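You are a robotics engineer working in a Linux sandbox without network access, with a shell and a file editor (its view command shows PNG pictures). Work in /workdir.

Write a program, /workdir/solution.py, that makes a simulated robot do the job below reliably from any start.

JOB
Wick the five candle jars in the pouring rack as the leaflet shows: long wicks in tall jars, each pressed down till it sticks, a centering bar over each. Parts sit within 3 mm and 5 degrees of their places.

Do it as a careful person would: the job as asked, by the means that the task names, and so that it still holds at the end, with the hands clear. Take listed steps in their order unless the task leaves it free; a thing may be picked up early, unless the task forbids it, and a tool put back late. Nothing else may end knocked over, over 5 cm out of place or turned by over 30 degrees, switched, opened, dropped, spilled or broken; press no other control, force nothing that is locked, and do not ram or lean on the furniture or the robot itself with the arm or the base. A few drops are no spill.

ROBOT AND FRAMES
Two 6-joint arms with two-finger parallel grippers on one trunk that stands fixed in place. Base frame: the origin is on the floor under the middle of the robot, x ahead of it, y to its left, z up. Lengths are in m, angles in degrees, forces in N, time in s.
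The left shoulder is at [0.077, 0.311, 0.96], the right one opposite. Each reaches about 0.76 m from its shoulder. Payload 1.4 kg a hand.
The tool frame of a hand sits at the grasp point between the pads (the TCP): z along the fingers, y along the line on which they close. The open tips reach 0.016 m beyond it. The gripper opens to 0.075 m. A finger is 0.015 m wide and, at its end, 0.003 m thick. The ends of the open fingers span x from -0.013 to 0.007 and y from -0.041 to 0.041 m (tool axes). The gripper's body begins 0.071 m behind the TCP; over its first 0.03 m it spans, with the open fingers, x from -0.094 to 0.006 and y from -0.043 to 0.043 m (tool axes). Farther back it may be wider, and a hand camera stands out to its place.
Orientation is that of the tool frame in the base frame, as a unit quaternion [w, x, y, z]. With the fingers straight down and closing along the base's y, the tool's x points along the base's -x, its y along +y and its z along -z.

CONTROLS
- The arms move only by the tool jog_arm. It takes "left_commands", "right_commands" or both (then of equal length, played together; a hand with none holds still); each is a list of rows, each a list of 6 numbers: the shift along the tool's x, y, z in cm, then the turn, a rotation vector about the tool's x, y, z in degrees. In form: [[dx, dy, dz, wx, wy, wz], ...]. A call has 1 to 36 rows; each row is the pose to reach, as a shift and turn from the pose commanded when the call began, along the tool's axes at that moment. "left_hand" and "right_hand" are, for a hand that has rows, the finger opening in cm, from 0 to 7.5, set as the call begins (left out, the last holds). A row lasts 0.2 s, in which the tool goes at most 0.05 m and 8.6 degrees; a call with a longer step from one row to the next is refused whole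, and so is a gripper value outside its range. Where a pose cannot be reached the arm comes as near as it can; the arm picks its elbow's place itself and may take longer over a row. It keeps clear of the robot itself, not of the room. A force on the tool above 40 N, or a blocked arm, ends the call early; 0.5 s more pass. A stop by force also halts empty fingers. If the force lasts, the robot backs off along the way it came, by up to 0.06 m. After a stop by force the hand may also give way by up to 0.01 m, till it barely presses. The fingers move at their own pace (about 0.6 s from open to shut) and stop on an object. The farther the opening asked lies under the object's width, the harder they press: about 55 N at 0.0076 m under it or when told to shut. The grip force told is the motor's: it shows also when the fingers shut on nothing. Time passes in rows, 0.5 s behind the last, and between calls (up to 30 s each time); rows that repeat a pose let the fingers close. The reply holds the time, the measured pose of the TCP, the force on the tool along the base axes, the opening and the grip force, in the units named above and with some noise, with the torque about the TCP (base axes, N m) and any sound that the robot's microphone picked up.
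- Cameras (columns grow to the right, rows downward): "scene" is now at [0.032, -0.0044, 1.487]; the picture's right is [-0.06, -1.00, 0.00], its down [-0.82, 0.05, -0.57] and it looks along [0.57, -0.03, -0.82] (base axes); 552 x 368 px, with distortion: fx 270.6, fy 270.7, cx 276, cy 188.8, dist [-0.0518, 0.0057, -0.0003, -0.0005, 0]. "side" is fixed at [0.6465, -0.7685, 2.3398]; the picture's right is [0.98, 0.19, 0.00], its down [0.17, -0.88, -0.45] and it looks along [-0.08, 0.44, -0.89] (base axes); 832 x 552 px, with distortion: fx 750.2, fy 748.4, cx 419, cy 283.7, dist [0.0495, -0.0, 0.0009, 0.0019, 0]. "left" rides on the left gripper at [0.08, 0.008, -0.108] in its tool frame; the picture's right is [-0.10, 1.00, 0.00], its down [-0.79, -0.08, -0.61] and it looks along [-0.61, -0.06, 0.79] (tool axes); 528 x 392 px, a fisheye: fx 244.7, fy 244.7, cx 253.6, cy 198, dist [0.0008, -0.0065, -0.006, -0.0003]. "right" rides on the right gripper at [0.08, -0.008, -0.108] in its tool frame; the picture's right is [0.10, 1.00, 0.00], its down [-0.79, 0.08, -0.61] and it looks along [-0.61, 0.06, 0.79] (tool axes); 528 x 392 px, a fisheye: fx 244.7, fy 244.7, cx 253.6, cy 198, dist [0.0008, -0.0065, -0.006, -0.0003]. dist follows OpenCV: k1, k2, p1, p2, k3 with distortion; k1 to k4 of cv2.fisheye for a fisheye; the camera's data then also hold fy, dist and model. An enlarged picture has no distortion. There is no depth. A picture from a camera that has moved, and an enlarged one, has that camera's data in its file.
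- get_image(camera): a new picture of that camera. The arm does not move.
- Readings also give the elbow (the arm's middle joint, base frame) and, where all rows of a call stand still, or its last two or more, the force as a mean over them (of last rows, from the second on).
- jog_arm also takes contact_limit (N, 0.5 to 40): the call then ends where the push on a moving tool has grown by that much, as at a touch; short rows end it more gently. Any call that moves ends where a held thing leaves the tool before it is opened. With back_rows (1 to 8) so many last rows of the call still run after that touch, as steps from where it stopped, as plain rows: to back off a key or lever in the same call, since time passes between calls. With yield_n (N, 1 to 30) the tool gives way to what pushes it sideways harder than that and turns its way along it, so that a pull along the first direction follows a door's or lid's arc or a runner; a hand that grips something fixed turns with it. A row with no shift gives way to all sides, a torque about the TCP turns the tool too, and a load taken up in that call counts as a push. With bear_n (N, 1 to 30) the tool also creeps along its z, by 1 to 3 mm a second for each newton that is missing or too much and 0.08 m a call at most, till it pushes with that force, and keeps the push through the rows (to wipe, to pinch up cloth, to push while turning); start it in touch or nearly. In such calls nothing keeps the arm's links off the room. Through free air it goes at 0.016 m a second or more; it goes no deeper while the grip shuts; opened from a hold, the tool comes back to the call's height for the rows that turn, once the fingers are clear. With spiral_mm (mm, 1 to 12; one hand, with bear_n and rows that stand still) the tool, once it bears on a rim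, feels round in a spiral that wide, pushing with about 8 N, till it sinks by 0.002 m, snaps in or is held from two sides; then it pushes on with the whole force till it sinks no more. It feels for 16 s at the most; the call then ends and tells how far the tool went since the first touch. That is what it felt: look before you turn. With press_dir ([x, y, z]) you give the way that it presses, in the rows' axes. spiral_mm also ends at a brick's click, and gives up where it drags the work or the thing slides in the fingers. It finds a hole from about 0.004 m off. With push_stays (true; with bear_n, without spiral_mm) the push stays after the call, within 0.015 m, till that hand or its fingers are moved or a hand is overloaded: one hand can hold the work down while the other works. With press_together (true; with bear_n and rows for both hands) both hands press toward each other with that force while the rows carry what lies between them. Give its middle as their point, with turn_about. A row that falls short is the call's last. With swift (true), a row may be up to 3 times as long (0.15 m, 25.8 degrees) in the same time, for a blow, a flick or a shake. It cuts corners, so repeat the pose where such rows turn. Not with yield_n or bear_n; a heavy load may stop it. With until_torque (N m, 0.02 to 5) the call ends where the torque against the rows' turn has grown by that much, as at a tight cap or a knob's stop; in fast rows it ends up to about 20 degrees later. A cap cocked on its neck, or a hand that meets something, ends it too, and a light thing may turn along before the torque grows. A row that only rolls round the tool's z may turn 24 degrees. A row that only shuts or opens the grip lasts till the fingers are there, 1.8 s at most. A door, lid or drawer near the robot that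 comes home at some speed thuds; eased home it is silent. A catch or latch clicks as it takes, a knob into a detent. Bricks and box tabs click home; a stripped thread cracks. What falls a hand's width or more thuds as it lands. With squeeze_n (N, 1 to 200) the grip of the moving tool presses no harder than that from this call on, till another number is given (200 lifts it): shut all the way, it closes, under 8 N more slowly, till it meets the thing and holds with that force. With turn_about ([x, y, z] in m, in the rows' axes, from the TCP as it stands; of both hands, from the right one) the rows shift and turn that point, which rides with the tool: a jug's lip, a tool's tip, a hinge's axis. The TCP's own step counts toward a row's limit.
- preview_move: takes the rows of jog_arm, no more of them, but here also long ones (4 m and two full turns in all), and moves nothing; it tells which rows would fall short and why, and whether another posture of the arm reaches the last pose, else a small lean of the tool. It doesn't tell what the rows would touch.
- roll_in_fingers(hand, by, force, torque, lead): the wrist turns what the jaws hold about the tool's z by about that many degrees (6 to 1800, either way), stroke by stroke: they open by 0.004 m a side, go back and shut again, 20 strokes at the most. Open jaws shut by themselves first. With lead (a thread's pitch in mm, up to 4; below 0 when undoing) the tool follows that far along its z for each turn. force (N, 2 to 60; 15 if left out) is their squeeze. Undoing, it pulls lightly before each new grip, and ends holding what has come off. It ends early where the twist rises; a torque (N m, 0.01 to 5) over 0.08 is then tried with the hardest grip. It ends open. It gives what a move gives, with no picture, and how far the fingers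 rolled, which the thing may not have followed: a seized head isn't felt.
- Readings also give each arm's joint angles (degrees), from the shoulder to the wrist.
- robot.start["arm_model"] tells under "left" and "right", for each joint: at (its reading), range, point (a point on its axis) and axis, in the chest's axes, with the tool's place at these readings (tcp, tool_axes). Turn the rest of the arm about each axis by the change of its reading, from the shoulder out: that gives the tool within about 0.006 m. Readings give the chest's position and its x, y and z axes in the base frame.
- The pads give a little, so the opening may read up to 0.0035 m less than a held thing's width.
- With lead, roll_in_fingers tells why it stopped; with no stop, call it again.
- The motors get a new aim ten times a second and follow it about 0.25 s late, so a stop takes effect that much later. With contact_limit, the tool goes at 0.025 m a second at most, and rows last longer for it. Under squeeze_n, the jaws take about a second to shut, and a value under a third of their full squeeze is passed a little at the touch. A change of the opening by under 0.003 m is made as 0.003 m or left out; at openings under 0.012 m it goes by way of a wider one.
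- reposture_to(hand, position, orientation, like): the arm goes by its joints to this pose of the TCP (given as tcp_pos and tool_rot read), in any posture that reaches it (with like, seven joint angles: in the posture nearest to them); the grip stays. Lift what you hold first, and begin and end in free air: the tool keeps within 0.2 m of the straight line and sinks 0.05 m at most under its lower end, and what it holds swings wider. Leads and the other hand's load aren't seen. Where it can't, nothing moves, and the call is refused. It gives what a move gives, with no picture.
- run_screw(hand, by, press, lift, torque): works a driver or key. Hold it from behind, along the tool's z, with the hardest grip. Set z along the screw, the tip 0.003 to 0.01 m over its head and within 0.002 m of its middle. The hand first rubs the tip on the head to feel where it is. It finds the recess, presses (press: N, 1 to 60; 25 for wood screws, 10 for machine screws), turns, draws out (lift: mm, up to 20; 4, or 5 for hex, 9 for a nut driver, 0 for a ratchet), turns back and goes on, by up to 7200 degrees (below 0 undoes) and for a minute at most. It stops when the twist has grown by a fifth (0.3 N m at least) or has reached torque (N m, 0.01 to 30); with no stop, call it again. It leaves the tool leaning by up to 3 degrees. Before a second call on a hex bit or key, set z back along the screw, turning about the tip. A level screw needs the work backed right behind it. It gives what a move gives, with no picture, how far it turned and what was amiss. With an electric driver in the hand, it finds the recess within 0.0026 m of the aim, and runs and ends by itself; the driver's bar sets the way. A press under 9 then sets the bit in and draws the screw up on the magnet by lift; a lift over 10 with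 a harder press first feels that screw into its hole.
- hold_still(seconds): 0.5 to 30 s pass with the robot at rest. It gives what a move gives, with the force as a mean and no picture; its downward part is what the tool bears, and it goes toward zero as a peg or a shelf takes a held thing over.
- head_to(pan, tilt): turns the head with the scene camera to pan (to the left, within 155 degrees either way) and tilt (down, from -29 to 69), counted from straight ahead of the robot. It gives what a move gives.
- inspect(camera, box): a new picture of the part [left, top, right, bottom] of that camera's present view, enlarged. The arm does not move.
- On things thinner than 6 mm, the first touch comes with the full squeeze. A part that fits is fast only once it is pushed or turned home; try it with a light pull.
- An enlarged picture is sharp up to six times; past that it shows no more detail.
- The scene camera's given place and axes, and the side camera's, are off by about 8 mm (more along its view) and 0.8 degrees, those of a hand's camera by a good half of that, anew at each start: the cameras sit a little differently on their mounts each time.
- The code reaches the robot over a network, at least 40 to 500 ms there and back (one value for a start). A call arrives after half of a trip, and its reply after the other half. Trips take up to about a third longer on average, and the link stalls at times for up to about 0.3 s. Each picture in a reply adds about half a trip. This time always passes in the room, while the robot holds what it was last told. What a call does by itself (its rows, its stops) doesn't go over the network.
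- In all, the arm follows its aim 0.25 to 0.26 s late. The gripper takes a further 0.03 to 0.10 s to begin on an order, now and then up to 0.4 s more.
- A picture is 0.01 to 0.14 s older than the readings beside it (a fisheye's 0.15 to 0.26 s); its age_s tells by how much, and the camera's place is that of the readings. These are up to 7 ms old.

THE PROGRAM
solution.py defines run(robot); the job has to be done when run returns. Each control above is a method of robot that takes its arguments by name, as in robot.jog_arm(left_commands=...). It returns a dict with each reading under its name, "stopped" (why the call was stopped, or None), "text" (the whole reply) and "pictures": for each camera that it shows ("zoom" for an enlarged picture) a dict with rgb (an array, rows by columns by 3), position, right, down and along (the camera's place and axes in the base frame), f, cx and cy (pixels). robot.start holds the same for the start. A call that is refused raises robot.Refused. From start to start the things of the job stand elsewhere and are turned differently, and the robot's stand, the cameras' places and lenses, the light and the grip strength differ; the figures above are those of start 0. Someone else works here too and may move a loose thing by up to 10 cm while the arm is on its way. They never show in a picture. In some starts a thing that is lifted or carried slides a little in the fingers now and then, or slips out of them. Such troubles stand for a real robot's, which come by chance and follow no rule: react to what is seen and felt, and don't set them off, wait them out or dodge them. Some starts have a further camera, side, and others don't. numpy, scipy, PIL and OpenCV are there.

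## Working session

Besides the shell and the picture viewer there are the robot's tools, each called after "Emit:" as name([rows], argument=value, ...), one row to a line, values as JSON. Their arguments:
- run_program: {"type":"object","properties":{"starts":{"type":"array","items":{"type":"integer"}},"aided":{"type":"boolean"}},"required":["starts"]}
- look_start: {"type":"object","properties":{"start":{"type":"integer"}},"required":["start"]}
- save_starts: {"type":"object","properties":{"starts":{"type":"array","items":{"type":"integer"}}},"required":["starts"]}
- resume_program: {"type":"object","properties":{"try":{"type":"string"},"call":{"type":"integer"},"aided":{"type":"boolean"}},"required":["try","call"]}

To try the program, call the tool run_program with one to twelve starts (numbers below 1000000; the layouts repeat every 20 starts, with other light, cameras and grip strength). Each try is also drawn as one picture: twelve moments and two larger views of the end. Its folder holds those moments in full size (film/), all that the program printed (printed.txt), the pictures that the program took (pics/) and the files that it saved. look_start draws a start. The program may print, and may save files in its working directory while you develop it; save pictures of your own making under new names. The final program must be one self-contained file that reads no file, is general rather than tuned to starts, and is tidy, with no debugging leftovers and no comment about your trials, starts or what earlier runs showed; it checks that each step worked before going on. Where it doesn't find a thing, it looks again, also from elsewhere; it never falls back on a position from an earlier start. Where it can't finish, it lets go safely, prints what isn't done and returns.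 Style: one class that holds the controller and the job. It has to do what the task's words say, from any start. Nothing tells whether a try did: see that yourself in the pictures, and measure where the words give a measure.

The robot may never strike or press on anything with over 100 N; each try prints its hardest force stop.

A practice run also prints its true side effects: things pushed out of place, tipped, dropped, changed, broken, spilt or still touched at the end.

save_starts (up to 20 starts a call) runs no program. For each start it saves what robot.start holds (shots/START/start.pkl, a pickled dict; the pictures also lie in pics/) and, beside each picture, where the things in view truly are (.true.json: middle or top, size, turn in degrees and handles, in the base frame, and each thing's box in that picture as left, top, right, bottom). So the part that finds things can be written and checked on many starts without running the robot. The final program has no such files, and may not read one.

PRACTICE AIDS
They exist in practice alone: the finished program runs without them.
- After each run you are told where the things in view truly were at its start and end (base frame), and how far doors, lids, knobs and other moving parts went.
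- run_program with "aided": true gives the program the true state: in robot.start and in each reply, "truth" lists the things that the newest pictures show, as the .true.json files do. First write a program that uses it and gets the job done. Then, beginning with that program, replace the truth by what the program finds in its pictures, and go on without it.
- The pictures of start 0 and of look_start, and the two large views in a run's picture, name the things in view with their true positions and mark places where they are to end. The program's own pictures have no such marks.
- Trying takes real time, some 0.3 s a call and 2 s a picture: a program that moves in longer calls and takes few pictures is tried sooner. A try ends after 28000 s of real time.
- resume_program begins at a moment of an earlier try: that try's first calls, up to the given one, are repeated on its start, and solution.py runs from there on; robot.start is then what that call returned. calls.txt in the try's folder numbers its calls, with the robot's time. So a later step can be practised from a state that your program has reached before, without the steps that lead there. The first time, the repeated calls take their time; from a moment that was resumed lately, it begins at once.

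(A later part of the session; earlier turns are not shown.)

Emit:
run_program(starts=[11,7,10,12,4,16], aided=true)

```text
start 11: the program ran to its end; ended at 1456 s after 931 calls; force stops 0; side effects: none; picture: runs/015_start11/film.png
truly, at the start (base frame, m): pouring rack middle [0.491, 0.02, 0.761], turned -99.0 degrees; short candle jar middle [0.518, 0.383, 0.775], turned 70.0 degrees; centering bar middle [0.533, -0.237, 0.757], turned -43.0 degrees; tall candle jar middle [0.356, 0.317, 0.783], turned -90.0 degrees; centering bar middle [0.435, -0.27, 0.757], turned -90.0 degrees; short candle jar middle [0.49, 0.265, 0.775], turned -90.0 degrees; centering bar middle [0.374, -0.28, 0.757], turned -135.0 degrees; tall candle jar middle [0.247, 0.176, 0.783], turned -141.0 degrees; centering bar middle [0.274, -0.282, 0.756], turned -147.0 degrees; short candle jar middle [0.294, 0.381, 0.774], turned -90.0 degrees; centering bar middle [0.354, -0.199, 0.757], turned -81.0 degrees; short wick middle [0.305, 0.17, 0.787], turned -90.0 degrees; long wick middle [0.305, 0.005, 0.796], turned -90.0 degrees; short wick middle [0.305, 0.115, 0.787], turned -90.0 degrees; long wick middle [0.305, -0.05, 0.796], turned -90.0 degrees; short wick middle [0.305, 0.06, 0.787], turned -90.0 degrees
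truly, at the end (base frame, m): pouring rack middle [0.491, 0.02, 0.761], turned -99.0 degrees; short candle jar middle [0.49, 0.02, 0.783], turned 169.0 degrees; centering bar middle [0.503, 0.098, 0.826], turned 171.0 degrees; tall candle jar middle [0.503, 0.098, 0.792], turned 98.0 degrees; centering bar middle [0.465, -0.132, 0.808], turned -9.0 degrees; short candle jar middle [0.515, 0.175, 0.783], turned -74.0 degrees; centering bar middle [0.514, 0.175, 0.808], turned 172.0 degrees; tall candle jar middle [0.479, -0.057, 0.792], turned 127.0 degrees; centering bar middle [0.478, -0.056, 0.826], turned -9.0 degrees; short candle jar middle [0.466, -0.133, 0.782], turned 102.0 degrees; centering bar middle [0.49, 0.021, 0.808], turned -9.0 degrees; short wick middle [0.515, 0.175, 0.801], turned 23.0 degrees; long wick middle [0.503, 0.098, 0.81], turned 63.0 degrees; short wick middle [0.466, -0.133, 0.801], turned -116.0 degrees; long wick middle [0.478, -0.057, 0.81], turned 140.0 degrees; short wick middle [0.49, 0.02, 0.801], turned 31.0 degrees
the short jar is in place at ring 1
the short jar is in place at ring 3
the short jar is in place at ring 5
the tall jar is in place at ring 2
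the tall jar is in place at ring 4
the short wick is in place at ring 1
the short wick is in place at ring 3
the short wick is in place at ring 5
the tall wick is in place at ring 2
the tall wick is in place at ring 4
the bar is in place at ring 1
the bar is in place at ring 3
the bar is in place at ring 5
the bar is in place at ring 2
the bar is in place at ring 4
All five jars are wicked and have their bars.

start 7: the program ran to its end; ended at 1610 s after 898 calls; force stops 0; side effects: none; picture: runs/015_start7/film.png
truly, at the start (base frame, m): pouring rack middle [0.574, -0.112, 0.761], turned 101.0 degrees; short candle jar middle [0.642, 0.281, 0.775], turned 95.0 degrees; centering bar middle [0.538, -0.378, 0.757], turned 11.0 degrees; tall candle jar middle [0.552, 0.32, 0.778], turned -30.0 degrees; centering bar middle [0.347, -0.342, 0.756], turned -176.0 degrees; short candle jar middle [0.517, 0.184, 0.774], turned -157.0 degrees; centering bar middle [0.529, -0.434, 0.757], turned -139.0 degrees; tall candle jar middle [0.421, 0.151, 0.783], turned 176.0 degrees; centering bar middle [0.458, -0.372, 0.757], turned -26.0 degrees; short candle jar middle [0.339, 0.258, 0.774], turned 26.0 degrees; centering bar middle [0.289, 0.054, 0.746], turned 96.0 degrees; short wick middle [0.405, 0.07, 0.787], turned -90.0 degrees; long wick middle [0.405, -0.095, 0.796], turned -90.0 degrees; short wick middle [0.405, 0.015, 0.787], turned -90.0 degrees; long wick middle [0.405, -0.15, 0.796], turned -90.0 degrees; short wick middle [0.405, -0.04, 0.787], turned -90.0 degrees
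truly, at the end (base frame, m): pouring rack middle [0.575, -0.112, 0.76], turned 101.0 degrees; short candle jar middle [0.575, -0.113, 0.782], turned 53.0 degrees; centering bar middle [0.546, 0.042, 0.808], turned 12.0 degrees; tall candle jar middle [0.59, -0.189, 0.792], turned -173.0 degrees; centering bar middle [0.576, -0.112, 0.808], turned -168.0 degrees; short candle jar middle [0.545, 0.041, 0.782], turned -8.0 degrees; centering bar middle [0.59, -0.188, 0.826], turned -169.0 degrees; tall candle jar middle [0.56, -0.037, 0.791], turned 153.0 degrees; centering bar middle [0.606, -0.265, 0.808], turned 11.0 degrees; short candle jar middle [0.606, -0.265, 0.783], turned -22.0 degrees; centering bar middle [0.289, 0.054, 0.746], turned 96.0 degrees; short wick middle [0.545, 0.041, 0.8], turned -22.0 degrees; long wick middle [0.59, -0.189, 0.81], turned 173.0 degrees; short wick middle [0.606, -0.265, 0.801], turned 172.0 degrees; long wick middle [0.559, -0.037, 0.81], turned 7.0 degrees; short wick middle [0.575, -0.113, 0.801], turned 156.0 degrees
the short jar is in place at ring 1
the short jar is in place at ring 3
the short jar is in place at ring 5
the tall jar slipped out of the right hand
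the tall jar is in place at ring 2
the tall jar is in place at ring 4
the short wick is in place at ring 1
the short wick is in place at ring 3
the short wick is in place at ring 5
the tall wick is in place at ring 2
the tall wick is in place at ring 4
the bar is in place at ring 1
the bar is in place at ring 3
the bar is in place at ring 5
the bar is in place at ring 2
no hand can bring a bar to its place
no hand can bring a bar to its place
no hand can bring a bar to its place
no hand can bring a bar to its place
no hand can bring a bar to its place
no hand can bring a bar to its place
no hand can bring a bar to its place
Not done: bar at ring 4

start 10: the program ran to its end; ended at 3902 s after 2185 calls; force stops 0; side effects: none; picture: runs/015_start10/film.png
truly, at the start (base frame, m): pouring rack middle [0.445, -0.03, 0.76], turned -90.0 degrees; short candle jar middle [0.52, 0.273, 0.775], turned -4.0 degrees; centering bar middle [0.509, -0.351, 0.757], turned 116.0 degrees; tall candle jar middle [0.454, 0.374, 0.778], turned 43.0 degrees; centering bar middle [0.46, -0.268, 0.757], turned -135.0 degrees; short candle jar middle [0.208, 0.188, 0.77], turned -103.0 degrees; centering bar middle [0.37, -0.32, 0.757], turned -90.0 degrees; tall candle jar middle [0.247, 0.068, 0.783], turned 81.0 degrees; centering bar middle [0.263, -0.326, 0.756], turned -163.0 degrees; short candle jar middle [0.236, 0.347, 0.774], turned -15.0 degrees; centering bar middle [0.378, 0.12, 0.757], turned 79.0 degrees; short wick middle [0.305, 0.12, 0.787], turned -90.0 degrees; long wick middle [0.305, -0.045, 0.796], turned -90.0 degrees; short wick middle [0.305, 0.065, 0.787], turned -90.0 degrees; long wick middle [0.305, -0.1, 0.796], turned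 -90.0 degrees; short wick middle [0.305, 0.01, 0.787], turned -90.0 degrees
truly, at the end (base frame, m): pouring rack middle [0.445, -0.031, 0.76], turned -90.0 degrees; short candle jar middle [0.445, -0.187, 0.782], turned -134.0 degrees; centering bar middle [0.444, -0.108, 0.826], turned 180.0 degrees; tall candle jar middle [0.444, -0.109, 0.791], turned -90.0 degrees; centering bar middle [0.283, 0.065, 0.817], turned 135.0 degrees; short candle jar middle [0.444, 0.125, 0.782], turned 121.0 degrees; centering bar middle [0.444, -0.187, 0.808], turned -179.0 degrees; tall candle jar middle [0.283, 0.066, 0.783], turned -153.0 degrees; centering bar middle [0.263, -0.326, 0.756], turned -163.0 degrees; short candle jar middle [0.444, -0.031, 0.782], turned -108.0 degrees; centering bar middle [0.443, -0.031, 0.808], turned 0.0 degrees; short wick middle [0.445, -0.187, 0.8], turned -10.0 degrees; long wick middle [0.283, 0.066, 0.801], turned 161.0 degrees; short wick middle [0.34, 0.034, 0.755], turned -136.0 degrees; long wick middle [0.444, -0.109, 0.809], turned 87.0 degrees; short wick middle [0.444, -0.031, 0.8], turned -124.0 degrees
the right hand doesn't get to its place
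the short jar is not where it was
the short jar is in place at ring 1
the short jar is in place at ring 3
the short jar is in place at ring 5
the tall jar is in place at ring 2
the tall jar is in place at ring 4
the short wick is in place at ring 1
the short wick is in place at ring 3
no wick got to ring 5
no wick got to ring 5
no wick got to ring 5
no wick got to ring 5
no wick got to ring 5
no wick got to ring 5
no wick got to ring 5
the tall wick is in place at ring 2
the tall wick is in place at ring 4
the bar is in place at ring 1
the bar is in place at ring 3
the bar is in place at ring 2
the bar is in place at ring 4
the tall wick at ring 4 is out of place
the bar at ring 4 is out of place
the tall wick is not as it should be
a short wick was not found
a tall wick was not found
the tall jar at ring 4 is out of place
Traceback (most recent call last):
  File "solution.py", line 2342, in go
    try:s.work()
        ~~~~~~^^
  File "solution.py", line 2180, in work
    self.put_right()
    ~~~~~~~~~~~~~~^^
  File "solution.py", line 2237, in <lambda>
    old=getattr(CandleWicker,name);setattr(CandleWicker,name,lambda s,*a,**k:f(old,s,*a,**k))
                                                                             ~^^^^^^^^^^^^^^
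  File "solution.py", line 2318, in _
    if sum(s.failures.values())>DEV_FAILS or time.time()-_t0>DEV_TIME:raise KeyError('dev cap')
                                                                      ^^^^^^^^^^^^^^^^^^^^^^^^^
KeyError: 'dev cap'

Not done: jar at ring 4, wick at ring 4, wick at ring 5, bar at ring 4, bar at ring 5

start 12: the program ran to its end; ended at 1458 s after 917 calls; force stops 0; side effects: none; picture: runs/015_start12/film.png
truly, at the start (base frame, m): pouring rack middle [0.507, -0.017, 0.761], turned 92.0 degrees; short candle jar middle [0.418, 0.426, 0.768], turned 107.0 degrees; centering bar middle [0.47, -0.284, 0.757], turned -100.0 degrees; tall candle jar middle [0.52, 0.441, 0.773], turned -48.0 degrees; centering bar middle [0.382, -0.323, 0.757], turned -109.0 degrees; short candle jar middle [0.21, 0.298, 0.771], turned 18.0 degrees; centering bar middle [0.353, -0.24, 0.757], turned -63.0 degrees; tall candle jar middle [0.323, 0.277, 0.783], turned 101.0 degrees; centering bar middle [0.282, -0.292, 0.756], turned -122.0 degrees; short candle jar middle [0.479, 0.32, 0.775], turned -88.0 degrees; centering bar middle [0.409, 0.111, 0.757], turned -149.0 degrees; short wick middle [0.305, 0.17, 0.787], turned -90.0 degrees; long wick middle [0.305, 0.005, 0.796], turned -90.0 degrees; short wick middle [0.305, 0.115, 0.787], turned -90.0 degrees; long wick middle [0.305, -0.05, 0.796], turned -90.0 degrees; short wick middle [0.305, 0.06, 0.787], turned -90.0 degrees
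truly, at the end (base frame, m): pouring rack middle [0.506, -0.017, 0.761], turned 92.0 degrees; short candle jar middle [0.506, -0.017, 0.783], turned 50.0 degrees; centering bar middle [0.507, -0.094, 0.826], turned -179.0 degrees; tall candle jar middle [0.503, 0.061, 0.792], turned 83.0 degrees; centering bar middle [0.503, 0.061, 0.826], turned 2.0 degrees; short candle jar middle [0.502, 0.139, 0.783], turned 125.0 degrees; centering bar middle [0.505, -0.017, 0.808], turned -178.0 degrees; tall candle jar middle [0.508, -0.095, 0.792], turned -6.0 degrees; centering bar middle [0.51, -0.173, 0.808], turned -178.0 degrees; short candle jar middle [0.51, -0.174, 0.783], turned -118.0 degrees; centering bar middle [0.502, 0.138, 0.808], turned -178.0 degrees; short wick middle [0.501, 0.139, 0.801], turned -94.0 degrees; long wick middle [0.503, 0.061, 0.81], turned -63.0 degrees; short wick middle [0.51, -0.174, 0.801], turned -136.0 degrees; long wick middle [0.507, -0.095, 0.81], turned 52.0 degrees; short wick middle [0.506, -0.017, 0.801], turned -70.0 degrees
the short jar is in place at ring 1
the short jar is in place at ring 3
the short jar is in place at ring 5
the tall jar is in place at ring 2
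the tall jar is in place at ring 4
the short wick is in place at ring 1
the short wick is in place at ring 3
the short wick is in place at ring 5
the tall wick is in place at ring 2
the tall wick is in place at ring 4
the bar is in place at ring 1
the bar is in place at ring 3
the bar is in place at ring 5
the bar is in place at ring 2
the bar is in place at ring 4
All five jars are wicked and have their bars.

start 4: the program ran to its end; ended at 1471 s after 911 calls; force stops 0; side effects: none; picture: runs/015_start4/film.png
truly, at the start (base frame, m): pouring rack middle [0.495, 0.07, 0.76], turned -90.0 degrees; short candle jar middle [0.586, 0.467, 0.77], turned 34.0 degrees; centering bar middle [0.497, -0.259, 0.757], turned -18.0 degrees; tall candle jar middle [0.256, 0.424, 0.779], turned -128.0 degrees; centering bar middle [0.493, -0.184, 0.757], turned -115.0 degrees; short candle jar middle [0.511, 0.348, 0.774], turned -91.0 degrees; centering bar middle [0.414, -0.256, 0.757], turned -172.0 degrees; tall candle jar middle [0.286, 0.202, 0.783], turned -10.0 degrees; centering bar middle [0.361, -0.176, 0.756], turned -84.0 degrees; short candle jar middle [0.371, 0.435, 0.774], turned 6.0 degrees; centering bar middle [0.27, 0.071, 0.752], turned 115.0 degrees; short wick middle [0.355, 0.22, 0.787], turned -90.0 degrees; long wick middle [0.355, 0.055, 0.796], turned -90.0 degrees; short wick middle [0.355, 0.165, 0.787], turned -90.0 degrees; long wick middle [0.355, 0.0, 0.796], turned -90.0 degrees; short wick middle [0.355, 0.11, 0.787], turned -90.0 degrees
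truly, at the end (base frame, m): pouring rack middle [0.495, 0.07, 0.76], turned -90.0 degrees; short candle jar middle [0.494, 0.226, 0.782], turned 34.0 degrees; centering bar middle [0.495, -0.007, 0.826], turned -1.0 degrees; tall candle jar middle [0.494, -0.008, 0.791], turned -58.0 degrees; centering bar middle [0.494, 0.226, 0.808], turned -180.0 degrees; short candle jar middle [0.494, -0.086, 0.782], turned -127.0 degrees; centering bar middle [0.494, 0.147, 0.826], turned -180.0 degrees; tall candle jar middle [0.495, 0.148, 0.791], turned 54.0 degrees; centering bar middle [0.495, -0.086, 0.808], turned -180.0 degrees; short candle jar middle [0.494, 0.07, 0.782], turned 148.0 degrees; centering bar middle [0.493, 0.07, 0.808], turned -180.0 degrees; short wick middle [0.494, 0.07, 0.8], turned -57.0 degrees; long wick middle [0.494, -0.008, 0.809], turned -34.0 degrees; short wick middle [0.494, 0.226, 0.8], turned 123.0 degrees; long wick middle [0.495, 0.148, 0.809], turned 160.0 degrees; short wick middle [0.494, -0.086, 0.8], turned -120.0 degrees
the short jar is in place at ring 1
the short jar is in place at ring 3
the short jar is in place at ring 5
the tall jar is in place at ring 2
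the tall jar is in place at ring 4
the short wick is in place at ring 1
the short wick is in place at ring 3
the short wick is in place at ring 5
the tall wick is in place at ring 2
the tall wick is in place at ring 4
the bar is in place at ring 1
the bar is in place at ring 3
the bar is in place at ring 5
the bar is in place at ring 2
the bar is in place at ring 4
All five jars are wicked and have their bars.

start 16: the program ran to its end; ended at 1916 s after 1195 calls; force stops 0; side effects: none; picture: runs/015_start16/film.png
truly, at the start (base frame, m): pouring rack middle [0.595, 0.02, 0.76], turned -90.0 degrees; short candle jar middle [0.658, 0.415, 0.77], turned -57.0 degrees; centering bar middle [0.663, -0.223, 0.757], turned 37.0 degrees; tall candle jar middle [0.468, 0.35, 0.783], turned 170.0 degrees; centering bar middle [0.42, -0.299, 0.756], turned -89.0 degrees; short candle jar middle [0.681, 0.029, 0.775], turned 125.0 degrees; centering bar middle [0.625, -0.303, 0.757], turned 21.0 degrees; tall candle jar middle [0.482, 0.269, 0.783], turned -139.0 degrees; centering bar middle [0.554, -0.237, 0.757], turned -122.0 degrees; short candle jar middle [0.46, 0.438, 0.763], turned 47.0 degrees; centering bar middle [0.414, -0.021, 0.756], turned 71.0 degrees; short wick middle [0.455, 0.17, 0.787], turned -90.0 degrees; long wick middle [0.455, 0.005, 0.796], turned -90.0 degrees; short wick middle [0.455, 0.115, 0.787], turned -90.0 degrees; long wick middle [0.455, -0.05, 0.796], turned -90.0 degrees; short wick middle [0.455, 0.06, 0.787], turned -90.0 degrees
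truly, at the end (base frame, m): pouring rack middle [0.596, 0.019, 0.76], turned -90.0 degrees; short candle jar middle [0.594, -0.137, 0.782], turned -166.0 degrees; centering bar middle [0.596, 0.097, 0.826], turned 0.0 degrees; tall candle jar middle [0.596, 0.097, 0.791], turned 121.0 degrees; centering bar middle [0.594, -0.136, 0.808], turned 180.0 degrees; short candle jar middle [0.597, 0.175, 0.782], turned 127.0 degrees; centering bar middle [0.596, -0.058, 0.826], turned 0.0 degrees; tall candle jar middle [0.596, -0.059, 0.791], turned 135.0 degrees; centering bar middle [0.597, 0.176, 0.808], turned 180.0 degrees; short candle jar middle [0.596, 0.019, 0.782], turned 58.0 degrees; centering bar middle [0.596, 0.018, 0.808], turned 180.0 degrees; short wick middle [0.597, 0.175, 0.8], turned -109.0 degrees; long wick middle [0.596, 0.097, 0.809], turned 0.0 degrees; short wick middle [0.596, 0.019, 0.8], turned -42.0 degrees; long wick middle [0.595, -0.059, 0.809], turned 178.0 degrees; short wick middle [0.594, -0.137, 0.8], turned -87.0 degrees
the short jar is in place at ring 1
the short jar is in place at ring 3
the fingers missed the short jar
the left hand doesn't get to its place
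the fingers missed the short jar
the fingers missed the short jar
no jar got to ring 5
the short jar is in place at ring 5
the tall jar is in place at ring 2
the tall jar is in place at ring 4
the short wick is in place at ring 1
the short wick is in place at ring 3
the short wick is in place at ring 5
the tall wick is in place at ring 2
the tall wick is in place at ring 4
the bar is in place at ring 1
the bar is in place at ring 3
the bar is in place at ring 5
the bar is in place at ring 2
the bar can't be put down as it is held
the bar is in place at ring 4
All five jars are wicked and have their bars.
```

```bash
cd /workdir && for s in 11 7 10 12 4 16; do echo == $s; grep -E "^(FAILURE|END|CRASH)" runs/015_start$s/out.txt | cut -c1-260; done
```

```text
== 11
END {} [2491s t1456 calls 931] {'jog_arm': 1665, 'inspect': 311} cpu 302
== 7
FAILURE ('jar', 1) RuntimeError('the tall jar slipped out of the right hand') check_grip:1178 < follow:1143 < run_legs:1315 < travel:1293 < bring:1894 < insert:2039 < fill:2089 < work:2183
FAILURE ('bar', 3) RuntimeError('no hand can bring a bar to its place') plan_move:1752 < fill:2086 < work:2183
FAILURE ('bar', 3) RuntimeError('no hand can bring a bar to its place') plan_move:1752 < fill:2086 < work:2183
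FAILURE ('bar', 3) RuntimeError('no hand can bring a bar to its place') plan_move:1752 < fill:2086 < work:2183
FAILURE ('bar', 3) RuntimeError('no hand can bring a bar to its place') plan_move:1752 < fill:2086 < work:2183
FAILURE ('bar', 3) RuntimeError('no hand can bring a bar to its place') plan_move:1752 < fill:2086 < work:2183
FAILURE ('bar', 3) RuntimeError('no hand can bring a bar to its place') plan_move:1752 < fill:2086 < work:2183
FAILURE ('bar', 3) RuntimeError('no hand can bring a bar to its place') plan_move:1752 < fill:2086 < work:2183
END {('jar', 1): 1, ('bar', 3): 7} [2589s t1610 calls 898] {'jog_arm': 1660, 'inspect': 363} cpu 352
== 10
FAILURE ('jar', 0) RuntimeError("the right hand doesn't get to its place") align:1170 < pick:1820 < fill:2087 < work:2183
FAILURE ('jar', 0) RuntimeError('the short jar is not where it was') pick:1814 < fill:2087 < work:2183
FAILURE ('wick', 4) RuntimeError('no wick got to ring 5') fill:2094 < work:2183
FAILURE ('wick', 4) RuntimeError('no wick got to ring 5') fill:2094 < work:2183
FAILURE ('wick', 4) RuntimeError('no wick got to ring 5') fill:2094 < work:2183
FAILURE ('wick', 4) RuntimeError('no wick got to ring 5') fill:2094 < work:2183
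FAILURE ('wick', 4) RuntimeError('no wick got to ring 5') fill:2094 < work:2183
FAILURE ('wick', 4) RuntimeError('no wick got to ring 5') fill:2094 < work:2183
FAILURE ('wick', 4) RuntimeError('no wick got to ring 5') fill:2094 < work:2183
FAILURE ('wick', 3) RuntimeError('the tall wick is not as it should be') watch:1883 < put_down:1944 < fill:2093 < work:2183
CRASH Traceback (most recent call last):
END {('jar', 0): 2, ('wick', 4): 7, None: 4, ('wick', 3): 1} [6057s t3902 calls 2185] {'jog_arm': 3352, 'inspect': 1125} cpu 1263
== 12
END {} [2539s t1458 calls 917] {'jog_arm': 1624, 'inspect': 348} cpu 344
== 4
END {} [2540s t1471 calls 911] {'jog_arm': 1635, 'inspect': 346} cpu 321
== 16
FAILURE ('jar', 4) RuntimeError('the fingers missed the short jar') pick:1824 < fill:2087 < work:2183
FAILURE ('jar', 4) RuntimeError("the left hand doesn't get to its place") align:1170 < pick:1820 < fill:2087 < work:2183
FAILURE ('jar', 4) RuntimeError('the fingers missed the short jar') pick:1824 < fill:2087 < work:2183
FAILURE ('jar', 4) RuntimeError('the fingers missed the short jar') pick:1824 < fill:2087 < work:2183
FAILURE ('jar', 4) RuntimeError('no jar got to ring 5') fill:2094 < work:2183
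FAILURE ('bar', 3) RuntimeError("the bar can't be put down as it is held") bring:1898 < put_down:1938 < fill:2093 < work:2183
END {('jar', 4): 5, ('bar', 3): 1, 'put down': 0} [3200s t1916 calls 1195] {'jog_arm': 2179, 'inspect': 413} cpu 358
```

View /workdir/runs/015_start10/film.png

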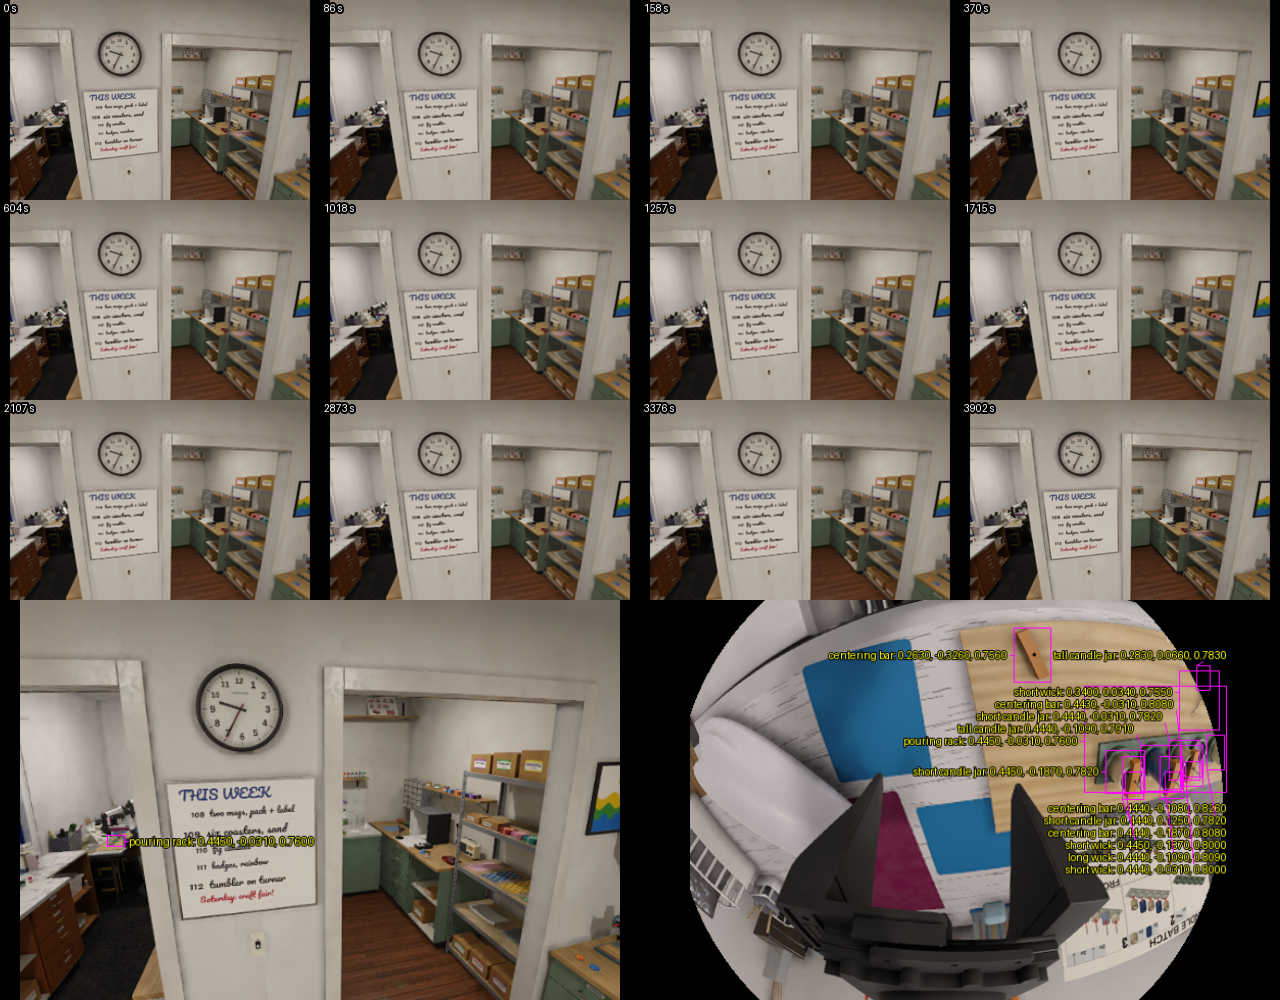

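```bash
cd /workdir && grep -nE "^(FILL|FAILURE|PRINT|END|  PLAN|  SITS|  LOSE|    ENTER|CHECK_ST|  -> pick)" runs/015_start10/out.txt | cut -c1-200 | head -150
```

```text
95:    ENTER bar 0.79 (253.1 -325.2 750.0) t0.1 y16.9
97:    ENTER bar 0.81 (360.3 -320.4 750.0) t0.0 y89.4
107:    ENTER bar 0.72 (498.9 -352.5 750.1) t0.0 y115.8
109:    ENTER bar 0.79 (450.7 -269.0 750.0) t0.0 y44.7
135:    ENTER short wick 0.79 (301.1 11.7 749.9) t0.0 y176.0
137:    ENTER tall wick 0.77 (298.2 -98.9 750.1) t0.0 y158.2
139:    ENTER tall wick 0.77 (298.6 -44.0 750.2) t0.0 y-127.6
156:    ENTER tall jar 0.54 (242.4 69.8 745.9) t3.3 y-172.4
158:    ENTER short wick 0.75 (302.9 121.8 750.0) t0.1 y-110.4
160:    ENTER bar 0.67 (375.7 120.6 750.0) t0.1 y77.8
195:    ENTER short jar 0.73 (519.7 270.9 750.0) t0.1 y98.5
197:    ENTER tall jar 0.61 (454.6 364.3 743.1) t16.9 y-96.1
199:    ENTER short jar 0.57 (501.8 320.3 745.9) t51.3 y179.2
275:    ENTER short jar 0.62 (249.1 -425.5 765.8) t92.4 y-96.9
298:  LOSE short jar [436s t274]
390:    ENTER short jar 0.79 (215.3 191.3 749.3) t21.6 y-2.1
453:  LOSE short jar [599s t368]
483:    ENTER short jar 0.75 (237.2 350.2 750.1) t0.6 y168.6
485:    ENTER short jar 0.58 (323.2 309.3 777.8) t104.7 y89.0
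535:  LOSE short jar [669s t420]
697:    ENTER short wick 0.56 (228.4 -72.9 754.3) t99.2 y87.9
699:FILL jar 0 [826s t522]
700:  PLAN right short jar at (215.0 191.3 749.3) t21.7 y-2.1 cost 0.5 width 50 tool (199.1 192.2 785.4) head-16 lean9 side6  0s
719:FAILURE ('jar', 0) RuntimeError("the right hand doesn't get to its place") align:1170 < pick:1820 < fill:2087 < work:2183
720:PRINT the right hand doesn't get to its place
725:FILL jar 0 [838s t548]
726:  PLAN right short jar at (215.0 191.5 749.1) t21.7 y-2.1 cost 1.1 width 50 tool (197.4 191.9 783.4) head-2 lean-17 side0  0s
733:  LOSE short jar [843s t552]
734:FAILURE ('jar', 0) RuntimeError('the short jar is not where it was') pick:1814 < fill:2087 < work:2183
735:PRINT the short jar is not where it was
767:    ENTER short jar 0.71 (214.8 191.5 749.2) t21.5 y-0.6
769:    ENTER short jar 0.71 (206.0 260.3 767.3) t79.5 y-1.0
771:FILL jar 0 [872s t561]
772:  PLAN left short jar at (520.3 270.3 750.3) t0.5 y98.5 cost 1.9 width 50 tool (519.7 265.1 790.9) head83 lean-39 side-0  1s
804:  -> pick True
878:  SITS short jar 0 True [0.18 0.18]
879:  SITS short jar 0 True [0.18 0.18]
881:PRINT the short jar is in place at ring 1
883:FILL jar 2 [966s t639]
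884:  PLAN left short jar at (236.8 350.0 750.4) t0.2 y168.6 cost 0.3 width 50 tool (234.9 353.0 788.7) head-56 lean5 side-0  1s
907:  -> pick True
983:  SITS short jar 2 True [0.66 0.15]
984:  SITS short jar 2 True [0.66 0.15]
986:PRINT the short jar is in place at ring 3
988:FILL jar 4 [1087s t703]
989:  PLAN left short jar at (214.8 191.5 749.1) t21.5 y-0.6 cost 1.0 width 50 tool (198.9 191.6 785.3) head-1 lean9 side0  0s
1012:  -> pick True
1089:  SITS short jar 4 True [0.7 0.1]
1090:  SITS short jar 4 True [0.7 0.1]
1092:PRINT the short jar is in place at ring 5
1094:FILL jar 1 [1206s t766]
1095:  PLAN left tall jar at (455.8 364.8 745.7) t16.4 y-96.1 cost 0.4 width 50 tool (455.7 374.6 798.5) head84 lean-14 side-1  1s
1118:  -> pick True
1196:  SITS tall jar 1 True [0.29 0.07]
1197:  SITS tall jar 1 True [0.29 0.07]
1199:PRINT the tall jar is in place at ring 2
1201:FILL jar 3 [1325s t844]
1202:  PLAN left tall jar at (242.8 70.1 750.5) t0.5 y-172.4 cost 0.0 width 50 tool (243.6 74.5 806.4) head-97 lean-0 side-0  0s
1225:  -> pick True
1299:  SITS tall jar 3 True [0.54 0.18]
1300:  SITS tall jar 3 True [0.54 0.18]
1302:PRINT the tall jar is in place at ring 4
1304:FILL wick 0 [1448s t909]
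1305:  PLAN right short wick at (302.4 121.5 750.2) t0.1 y-110.4 cost 0.2 width 3 tool (300.6 123.7 818.7) head-50 lean10 side-0  2s
1333:  -> pick True
1413:  SITS short wick 0 True [0.85 0.14]
1414:  SITS short wick 0 True [0.85 0.14]
1416:PRINT the short wick is in place at ring 1
1418:FILL wick 2 [1583s t987]
1419:  PLAN right short wick at (300.5 11.3 750.2) t0.1 y176.0 cost 0.2 width 3 tool (298.2 12.9 818.8) head-34 lean10 side-0  1s
1441:  -> pick True
1527:  SITS short wick 2 True [1.99 0.13]
1528:  SITS short wick 2 True [1.99 0.13]
1530:PRINT the short wick is in place at ring 3
1532:FILL wick 4 [1727s t1062]
1533:  PLAN left tall wick at (298.5 -98.5 750.3) t0.2 y158.2 cost 2.5 width 3 tool (301.8 -96.8 836.3) head-157 lean0 side0 stop (278.0 69.0 750.0) t0.0 y0.0 4s
1556:  -> pick True
1599:  PLAN left tall wick at (299.4 -43.7 750.3) t0.1 y-127.6 cost 2.5 width 3 tool (301.5 -40.6 836.3) head-128 lean-0 side0 stop (300.6 -1.1 750.0) t0.0 y0.0 4s
1621:  -> pick True
1660:  PLAN left tall wick at (300.9 -0.8 750.0) t0.2 y-0.1 cost 2.5 width 3 tool (297.4 -0.6 836.0) head-0 lean0 side-0 stop (300.6 -1.1 750.0) t0.0 y0.0 4s
1692:  -> pick True
1734:  PLAN left tall wick at (299.2 -0.6 749.9) t0.1 y0.0 cost 2.5 width 3 tool (295.7 -0.5 836.0) head0 lean0 side-0 stop (300.6 -1.1 750.0) t0.0 y0.0 4s
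1755:  -> pick True
1798:  PLAN left tall wick at (300.4 -0.2 750.0) t0.1 y0.0 cost 2.5 width 3 tool (296.9 -0.1 836.0) head0 lean0 side-0 stop (300.6 -1.1 750.0) t0.0 y0.0 4s
1819:  -> pick True
1859:  PLAN left tall wick at (301.2 -0.9 750.0) t0.2 y-0.1 cost 2.5 width 3 tool (297.6 -0.6 836.0) head-0 lean0 side-0 stop (300.6 -1.1 750.0) t0.0 y0.0 4s
1884:  -> pick True
1924:FAILURE ('wick', 4) RuntimeError('no wick got to ring 5') fill:2094 < work:2183
1925:PRINT no wick got to ring 5
1930:FILL wick 4 [2129s t1300]
1931:  PLAN left tall wick at (299.1 -1.4 750.0) t0.1 y-0.1 cost 2.5 width 3 tool (296.0 -3.1 836.0) head30 lean0 side-0 stop (300.6 -1.1 750.0) t0.0 y0.0 6s
1955:  -> pick True
1995:  PLAN left tall wick at (298.9 0.0 750.0) t0.1 y0.0 cost 2.5 width 3 tool (295.7 -1.7 836.0) head30 lean0 side-0 stop (300.6 -1.1 750.0) t0.0 y0.0 5s
2016:  -> pick True
2057:  PLAN left tall wick at (300.0 -0.4 750.0) t0.1 y0.0 cost 2.5 width 3 tool (296.9 -2.1 836.0) head30 lean0 side-0 stop (300.6 -1.1 750.0) t0.0 y0.0 5s
2082:  -> pick True
2120:  PLAN left tall wick at (299.0 0.1 750.0) t0.1 y0.0 cost 2.5 width 3 tool (295.9 -1.6 836.0) head30 lean0 side-0 stop (300.6 -1.1 750.0) t0.0 y0.0 7s
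2141:  -> pick True
2185:  PLAN left tall wick at (300.7 -1.4 750.0) t0.1 y0.0 cost 2.5 width 3 tool (297.5 -3.1 836.0) head30 lean0 side-0 stop (300.6 -1.1 750.0) t0.0 y0.0 4s
2213:  -> pick True
2251:  PLAN left tall wick at (299.6 -1.3 750.0) t0.1 y0.0 cost 2.5 width 3 tool (296.4 -3.1 836.0) head30 lean0 side-0 stop (300.6 -1.1 750.0) t0.0 y0.0 3s
2270:  -> pick True
2313:FAILURE ('wick', 4) RuntimeError('no wick got to ring 5') fill:2094 < work:2183
2314:PRINT no wick got to ring 5
2319:FILL wick 4 [2448s t1492]
2320:  PLAN left tall wick at (300.5 -0.3 750.0) t0.1 y-0.1 cost 2.5 width 3 tool (303.7 1.6 836.0) head-150 lean-0 side0 stop (300.6 -1.1 750.0) t0.0 y0.0 7s
2346:  -> pick True
2386:  PLAN left tall wick at (300.3 0.4 749.9) t0.1 y-0.2 cost 2.5 width 3 tool (303.5 2.3 835.9) head-150 lean-0 side0 stop (300.6 -1.1 750.0) t0.0 y0.0 4s
2408:  -> pick True
2446:  PLAN left tall wick at (301.0 -0.4 749.9) t0.1 y0.1 cost 2.5 width 3 tool (304.3 1.5 835.9) head-150 lean-0 side0 stop (300.6 -1.1 750.0) t0.0 y0.0 4s
2467:  -> pick True
2508:  PLAN left tall wick at (301.7 -1.3 750.0) t0.0 y0.1 cost 2.5 width 3 tool (304.9 0.5 836.0) head-150 lean0 side0 stop (300.6 -1.1 750.0) t0.0 y0.0 4s
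2530:  -> pick True
2568:  PLAN left tall wick at (300.2 -1.1 749.9) t0.1 y-0.1 cost 2.5 width 3 tool (303.5 0.7 835.9) head-150 lean-0 side-0 stop (300.6 -1.1 750.0) t0.0 y0.0 4s
2587:  -> pick True
2625:  PLAN left tall wick at (299.7 1.0 749.9) t0.1 y-0.0 cost 2.5 width 3 tool (303.0 2.9 835.9) head-150 lean-0 side-0 stop (300.6 -1.1 750.0) t0.0 y0.0 4s
2647:  -> pick True
2689:FAILURE ('wick', 4) RuntimeError('no wick got to ring 5') fill:2094 < work:2183
2690:PRINT no wick got to ring 5
2695:FILL wick 4 [2751s t1685]
2696:  PLAN left tall wick at (300.9 -1.5 749.9) t0.1 y-0.0 cost 2.5 width 3 tool (301.9 2.1 835.9) head-105 lean-0 side-0 stop (300.6 -1.1 750.0) t0.0 y0.0 3s
2724:  -> pick True
2764:  PLAN left tall wick at (302.9 -3.1 749.9) t0.0 y0.3 cost 2.5 width 3 tool (303.9 0.5 835.9) head-105 lean-0 side-0 stop (300.6 -1.1 750.0) t0.0 y0.0 4s
2785:  -> pick True
2827:  PLAN left tall wick at (302.4 -3.0 750.0) t0.1 y-0.1 cost 2.5 width 3 tool (303.4 0.4 836.0) head-105 lean0 side-0 stop (300.6 -1.1 750.0) t0.0 y0.0 3s
2854:  -> pick True
2897:  PLAN left tall wick at (300.6 -1.6 749.9) t0.1 y-0.2 cost 2.5 width 3 tool (301.7 2.0 835.9) head-105 lean-0 side-0 stop (300.6 -1.1 750.0) t0.0 y0.0 3s
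2924:  -> pick True
2962:  PLAN left tall wick at (300.6 -1.4 749.9) t0.1 y0.1 cost 2.5 width 3 tool (301.6 2.3 835.9) head-105 lean-0 side-0 stop (300.6 -1.1 750.0) t0.0 y0.0 3s
2987:  -> pick True
3027:  PLAN left tall wick at (300.5 1.0 749.9) t0.1 y-0.2 cost 2.5 width 3 tool (301.5 4.6 835.9) head-105 lean-0 side-0 stop (300.6 -1.1 750.0) t0.0 y0.0 4s
3048:  -> pick True
3089:FAILURE ('wick', 4) RuntimeError('no wick got to ring 5') fill:2094 < work:2183
3090:PRINT no wick got to ring 5
3095:FILL wick 4 [3052s t1881]
3096:  PLAN left tall wick at (299.6 -0.3 749.9) t0.0 y0.1 cost 2.5 width 3 tool (298.6 3.3 835.9) head-75 lean-0 side-0 stop (300.6 -1.1 750.0) t0.0 y0.0 5s
3124:  -> pick True
3164:  PLAN left tall wick at (299.2 1.6 749.6) t0.8 y0.2 cost 2.5 width 3 tool (298.2 6.3 835.5) head-75 lean-1 side-0 stop (300.6 -1.1 750.0) t0.0 y0.0 6s
3184:  -> pick True
3226:  PLAN left tall wick at (300.3 -0.2 749.9) t0.1 y0.2 cost 2.5 width 3 tool (299.4 3.3 835.9) head-75 lean0 side-0 stop (300.6 -1.1 750.0) t0.0 y0.0 4s
3253:  -> pick True
3294:  PLAN left tall wick at (302.9 -1.1 749.9) t0.1 y-0.1 cost 2.5 width 3 tool (302.0 2.4 835.9) head-75 lean0 side-0 stop (300.6 -1.1 750.0) t0.0 y0.0 3s
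3315:  -> pick True
3358:  PLAN left tall wick at (301.4 -0.5 749.9) t0.1 y-0.0 cost 2.5 width 3 tool (300.6 3.1 835.9) head-75 lean-0 side-0 stop (300.6 -1.1 750.0) t0.0 y0.0 4s
3379:  -> pick True
3420:  PLAN left tall wick at (300.4 0.0 749.9) t0.1 y0.1 cost 2.5 width 3 tool (299.5 3.6 835.9) head-75 lean-0 side-0 stop (300.6 -1.1 750.0) t0.0 y0.0 3s
3445:  -> pick True
3486:FAILURE ('wick', 4) RuntimeError('no wick got to ring 5') fill:2094 < work:2183
3487:PRINT no wick got to ring 5
3492:FILL wick 4 [3352s t2076]
```

```bash
cd /workdir && sed -n 85,735p runs/015_start10/out.txt | grep -vE "^    jog|TRAVEL|PARK|err " | cut -c1-170 | grep -E "SEARCH|look_over|ENTER|LOSE|view" | awk '/SEARCH_PATCH/{print;next} /look_over/{printf "%s  [%s]\n",$0,v;next} /view/{v=$2" "$3" "$4;next} {print $0" ["v"]"}' | head -120
```

```text
  look_over right (377.8 -270.8 750.0)   [20 right f156]
  SEARCH_PATCH (263.9 -365.8 750.0) ['short jar', 'tall jar', 'short wick', 'tall wick', 'bar'] 0 [145s]
  look_over right (263.9 -365.8 750.0)   [21 right f266]
    ENTER bar 0.79 (253.1 -325.2 750.0) t0.1 y16.9 [22 right f1134]
    ENTER bar 0.81 (360.3 -320.4 750.0) t0.0 y89.4 [23 right f1237]
  SEARCH_PATCH (493.9 -367.8 750.0) ['short jar', 'tall jar', 'short wick', 'tall wick', 'bar'] 0 [175s]
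  look_over right (493.9 -367.8 750.0)   [24 right f345]
    ENTER bar 0.72 (498.9 -352.5 750.1) t0.0 y115.8 [25 right f1310]
    ENTER bar 0.79 (450.7 -269.0 750.0) t0.0 y44.7 [26 right f1110]
  SEARCH_PATCH (495.8 -147.8 750.0) ['short jar', 'tall jar', 'short wick', 'tall wick', 'bar'] 0 [208s]
  look_over right (495.8 -147.8 750.0)   [29 right f346]
  SEARCH_PATCH (265.8 -145.8 750.0) ['short jar', 'tall jar', 'short wick', 'tall wick', 'bar'] 0 [230s]
  look_over right (265.8 -145.8 750.0)   [32 right f248]
    ENTER short wick 0.79 (301.1 11.7 749.9) t0.0 y176.0 [33 right f1270]
    ENTER tall wick 0.77 (298.2 -98.9 750.1) t0.0 y158.2 [34 right f1428]
    ENTER tall wick 0.77 (298.6 -44.0 750.2) t0.0 y-127.6 [35 right f1389]
  SEARCH_PATCH (267.7 74.2 750.0) ['short jar', 'tall jar', 'short wick', 'tall wick', 'bar'] 0 [247s]
  look_over left (267.7 74.2 750.0)   [36 left f266]
    ENTER tall jar 0.54 (242.4 69.8 745.9) t3.3 y-172.4 [37 left f1283]
    ENTER short wick 0.75 (302.9 121.8 750.0) t0.1 y-110.4 [38 left f1389]
    ENTER bar 0.67 (375.7 120.6 750.0) t0.1 y77.8 [39 left f1440]
  SEARCH_PATCH (497.7 72.2 750.0) ['short jar', 'tall jar', 'short wick', 'tall wick', 'bar'] 0 [281s]
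  look_over left (497.7 72.2 750.0)   [40 left f365]
  SEARCH_PATCH (499.7 292.2 750.0) ['short jar', 'tall jar', 'short wick', 'tall wick', 'bar'] 0 [299s]
  look_over left (499.7 292.2 750.0)   [42 left f359]
    ENTER short jar 0.73 (519.7 270.9 750.0) t0.1 y98.5 [43 left f1381]
    ENTER tall jar 0.61 (454.6 364.3 743.1) t16.9 y-96.1 [44 left f1088]
    ENTER short jar 0.57 (501.8 320.3 745.9) t51.3 y179.2 [45 left f1321]
  SEARCH_PATCH (269.7 294.2 750.0) ['short jar', 'tall jar', 'short wick', 'tall wick', 'bar'] 0 [341s]
  look_over left (269.7 294.2 750.0)   [46 left f287]
  SEARCH_PATCH (263.9 -365.8 750.0) ['short jar', 'short wick'] 1 [380s]
  look_over right (263.9 -365.8 750.0)   [50 right f267]
    ENTER short jar 0.62 (249.1 -425.5 765.8) t92.4 y-96.9 [57 right f963]
  SEARCH_PATCH (493.9 -367.8 750.0) ['short wick'] 1 [422s]
  look_over right (493.9 -367.8 750.0)   [58 right f281]
  LOSE short jar [436s t274] [59 right f686]
  SEARCH_PATCH (495.8 -147.8 750.0) ['short jar', 'short wick'] 1 [450s]
  look_over right (495.8 -147.8 750.0)   [60 right f333]
  SEARCH_PATCH (265.8 -145.8 750.0) ['short jar', 'short wick'] 1 [485s]
  look_over right (265.8 -145.8 750.0)   [67 right f248]
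  SEARCH_PATCH (267.7 74.2 750.0) ['short jar', 'short wick'] 1 [518s]
  look_over left (267.7 74.2 750.0)   [73 left f266]
    ENTER short jar 0.79 (215.3 191.3 749.3) t21.6 y-2.1 [79 left f938]
  SEARCH_PATCH (497.7 72.2 750.0) ['short wick'] 1 [563s]
  look_over left (497.7 72.2 750.0)   [81 left f353]
  SEARCH_PATCH (499.7 292.2 750.0) ['short wick'] 1 [581s]
  look_over left (499.7 292.2 750.0)   [87 left f292]
  LOSE short jar [599s t368] [93 left f1233]
  SEARCH_PATCH (269.7 294.2 750.0) ['short jar', 'short wick'] 1 [604s]
  look_over left (269.7 294.2 750.0)   [94 left f276]
    ENTER short jar 0.75 (237.2 350.2 750.1) t0.6 y168.6 [99 left f1089]
    ENTER short jar 0.58 (323.2 309.3 777.8) t104.7 y89.0 [100 left f1255]
  SEARCH_PATCH (249.0 -425.5 750.0) ['short wick'] 1 [641s]
  look_over right (249.0 -425.5 750.0)   [101 right f269]
  SEARCH_PATCH (498.7 311.7 750.0) ['short wick'] 1 [658s]
  look_over left (498.7 311.7 750.0)   [105 left f285]
  LOSE short jar [669s t420] [106 left f778]
  SEARCH_PATCH (499.7 292.2 750.0) ['short wick'] 1 [682s]
  look_over left (499.7 292.2 750.0)   [108 left f349]
  SEARCH_PATCH (263.9 -365.8 750.0) ['short wick'] 1 [693s]
  look_over right (263.9 -365.8 750.0)   [110 right f271]
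  SEARCH_PATCH (269.7 294.2 750.0) ['short wick'] 1 [716s]
  look_over left (269.7 294.2 750.0)   [111 left f272]
  SEARCH_PATCH (497.7 72.2 750.0) ['short wick'] 1 [740s]
  look_over left (497.7 72.2 750.0)   [115 left f355]
  SEARCH_PATCH (493.9 -367.8 750.0) ['short wick'] 1 [764s]
  look_over right (493.9 -367.8 750.0)   [121 right f273]
  SEARCH_PATCH (265.8 -145.8 750.0) ['short wick'] 1 [789s]
  look_over right (265.8 -145.8 750.0)   [127 right f264]
    ENTER short wick 0.56 (228.4 -72.9 754.3) t99.2 y87.9 [133 right f1021]
  LOSE short jar [843s t552] [136 right f1166]
```

```bash
cd /workdir && python3 dev/vw.py 015_start10 32 36 46 67 73 94 45 57 100
```

```text
(no output)
```

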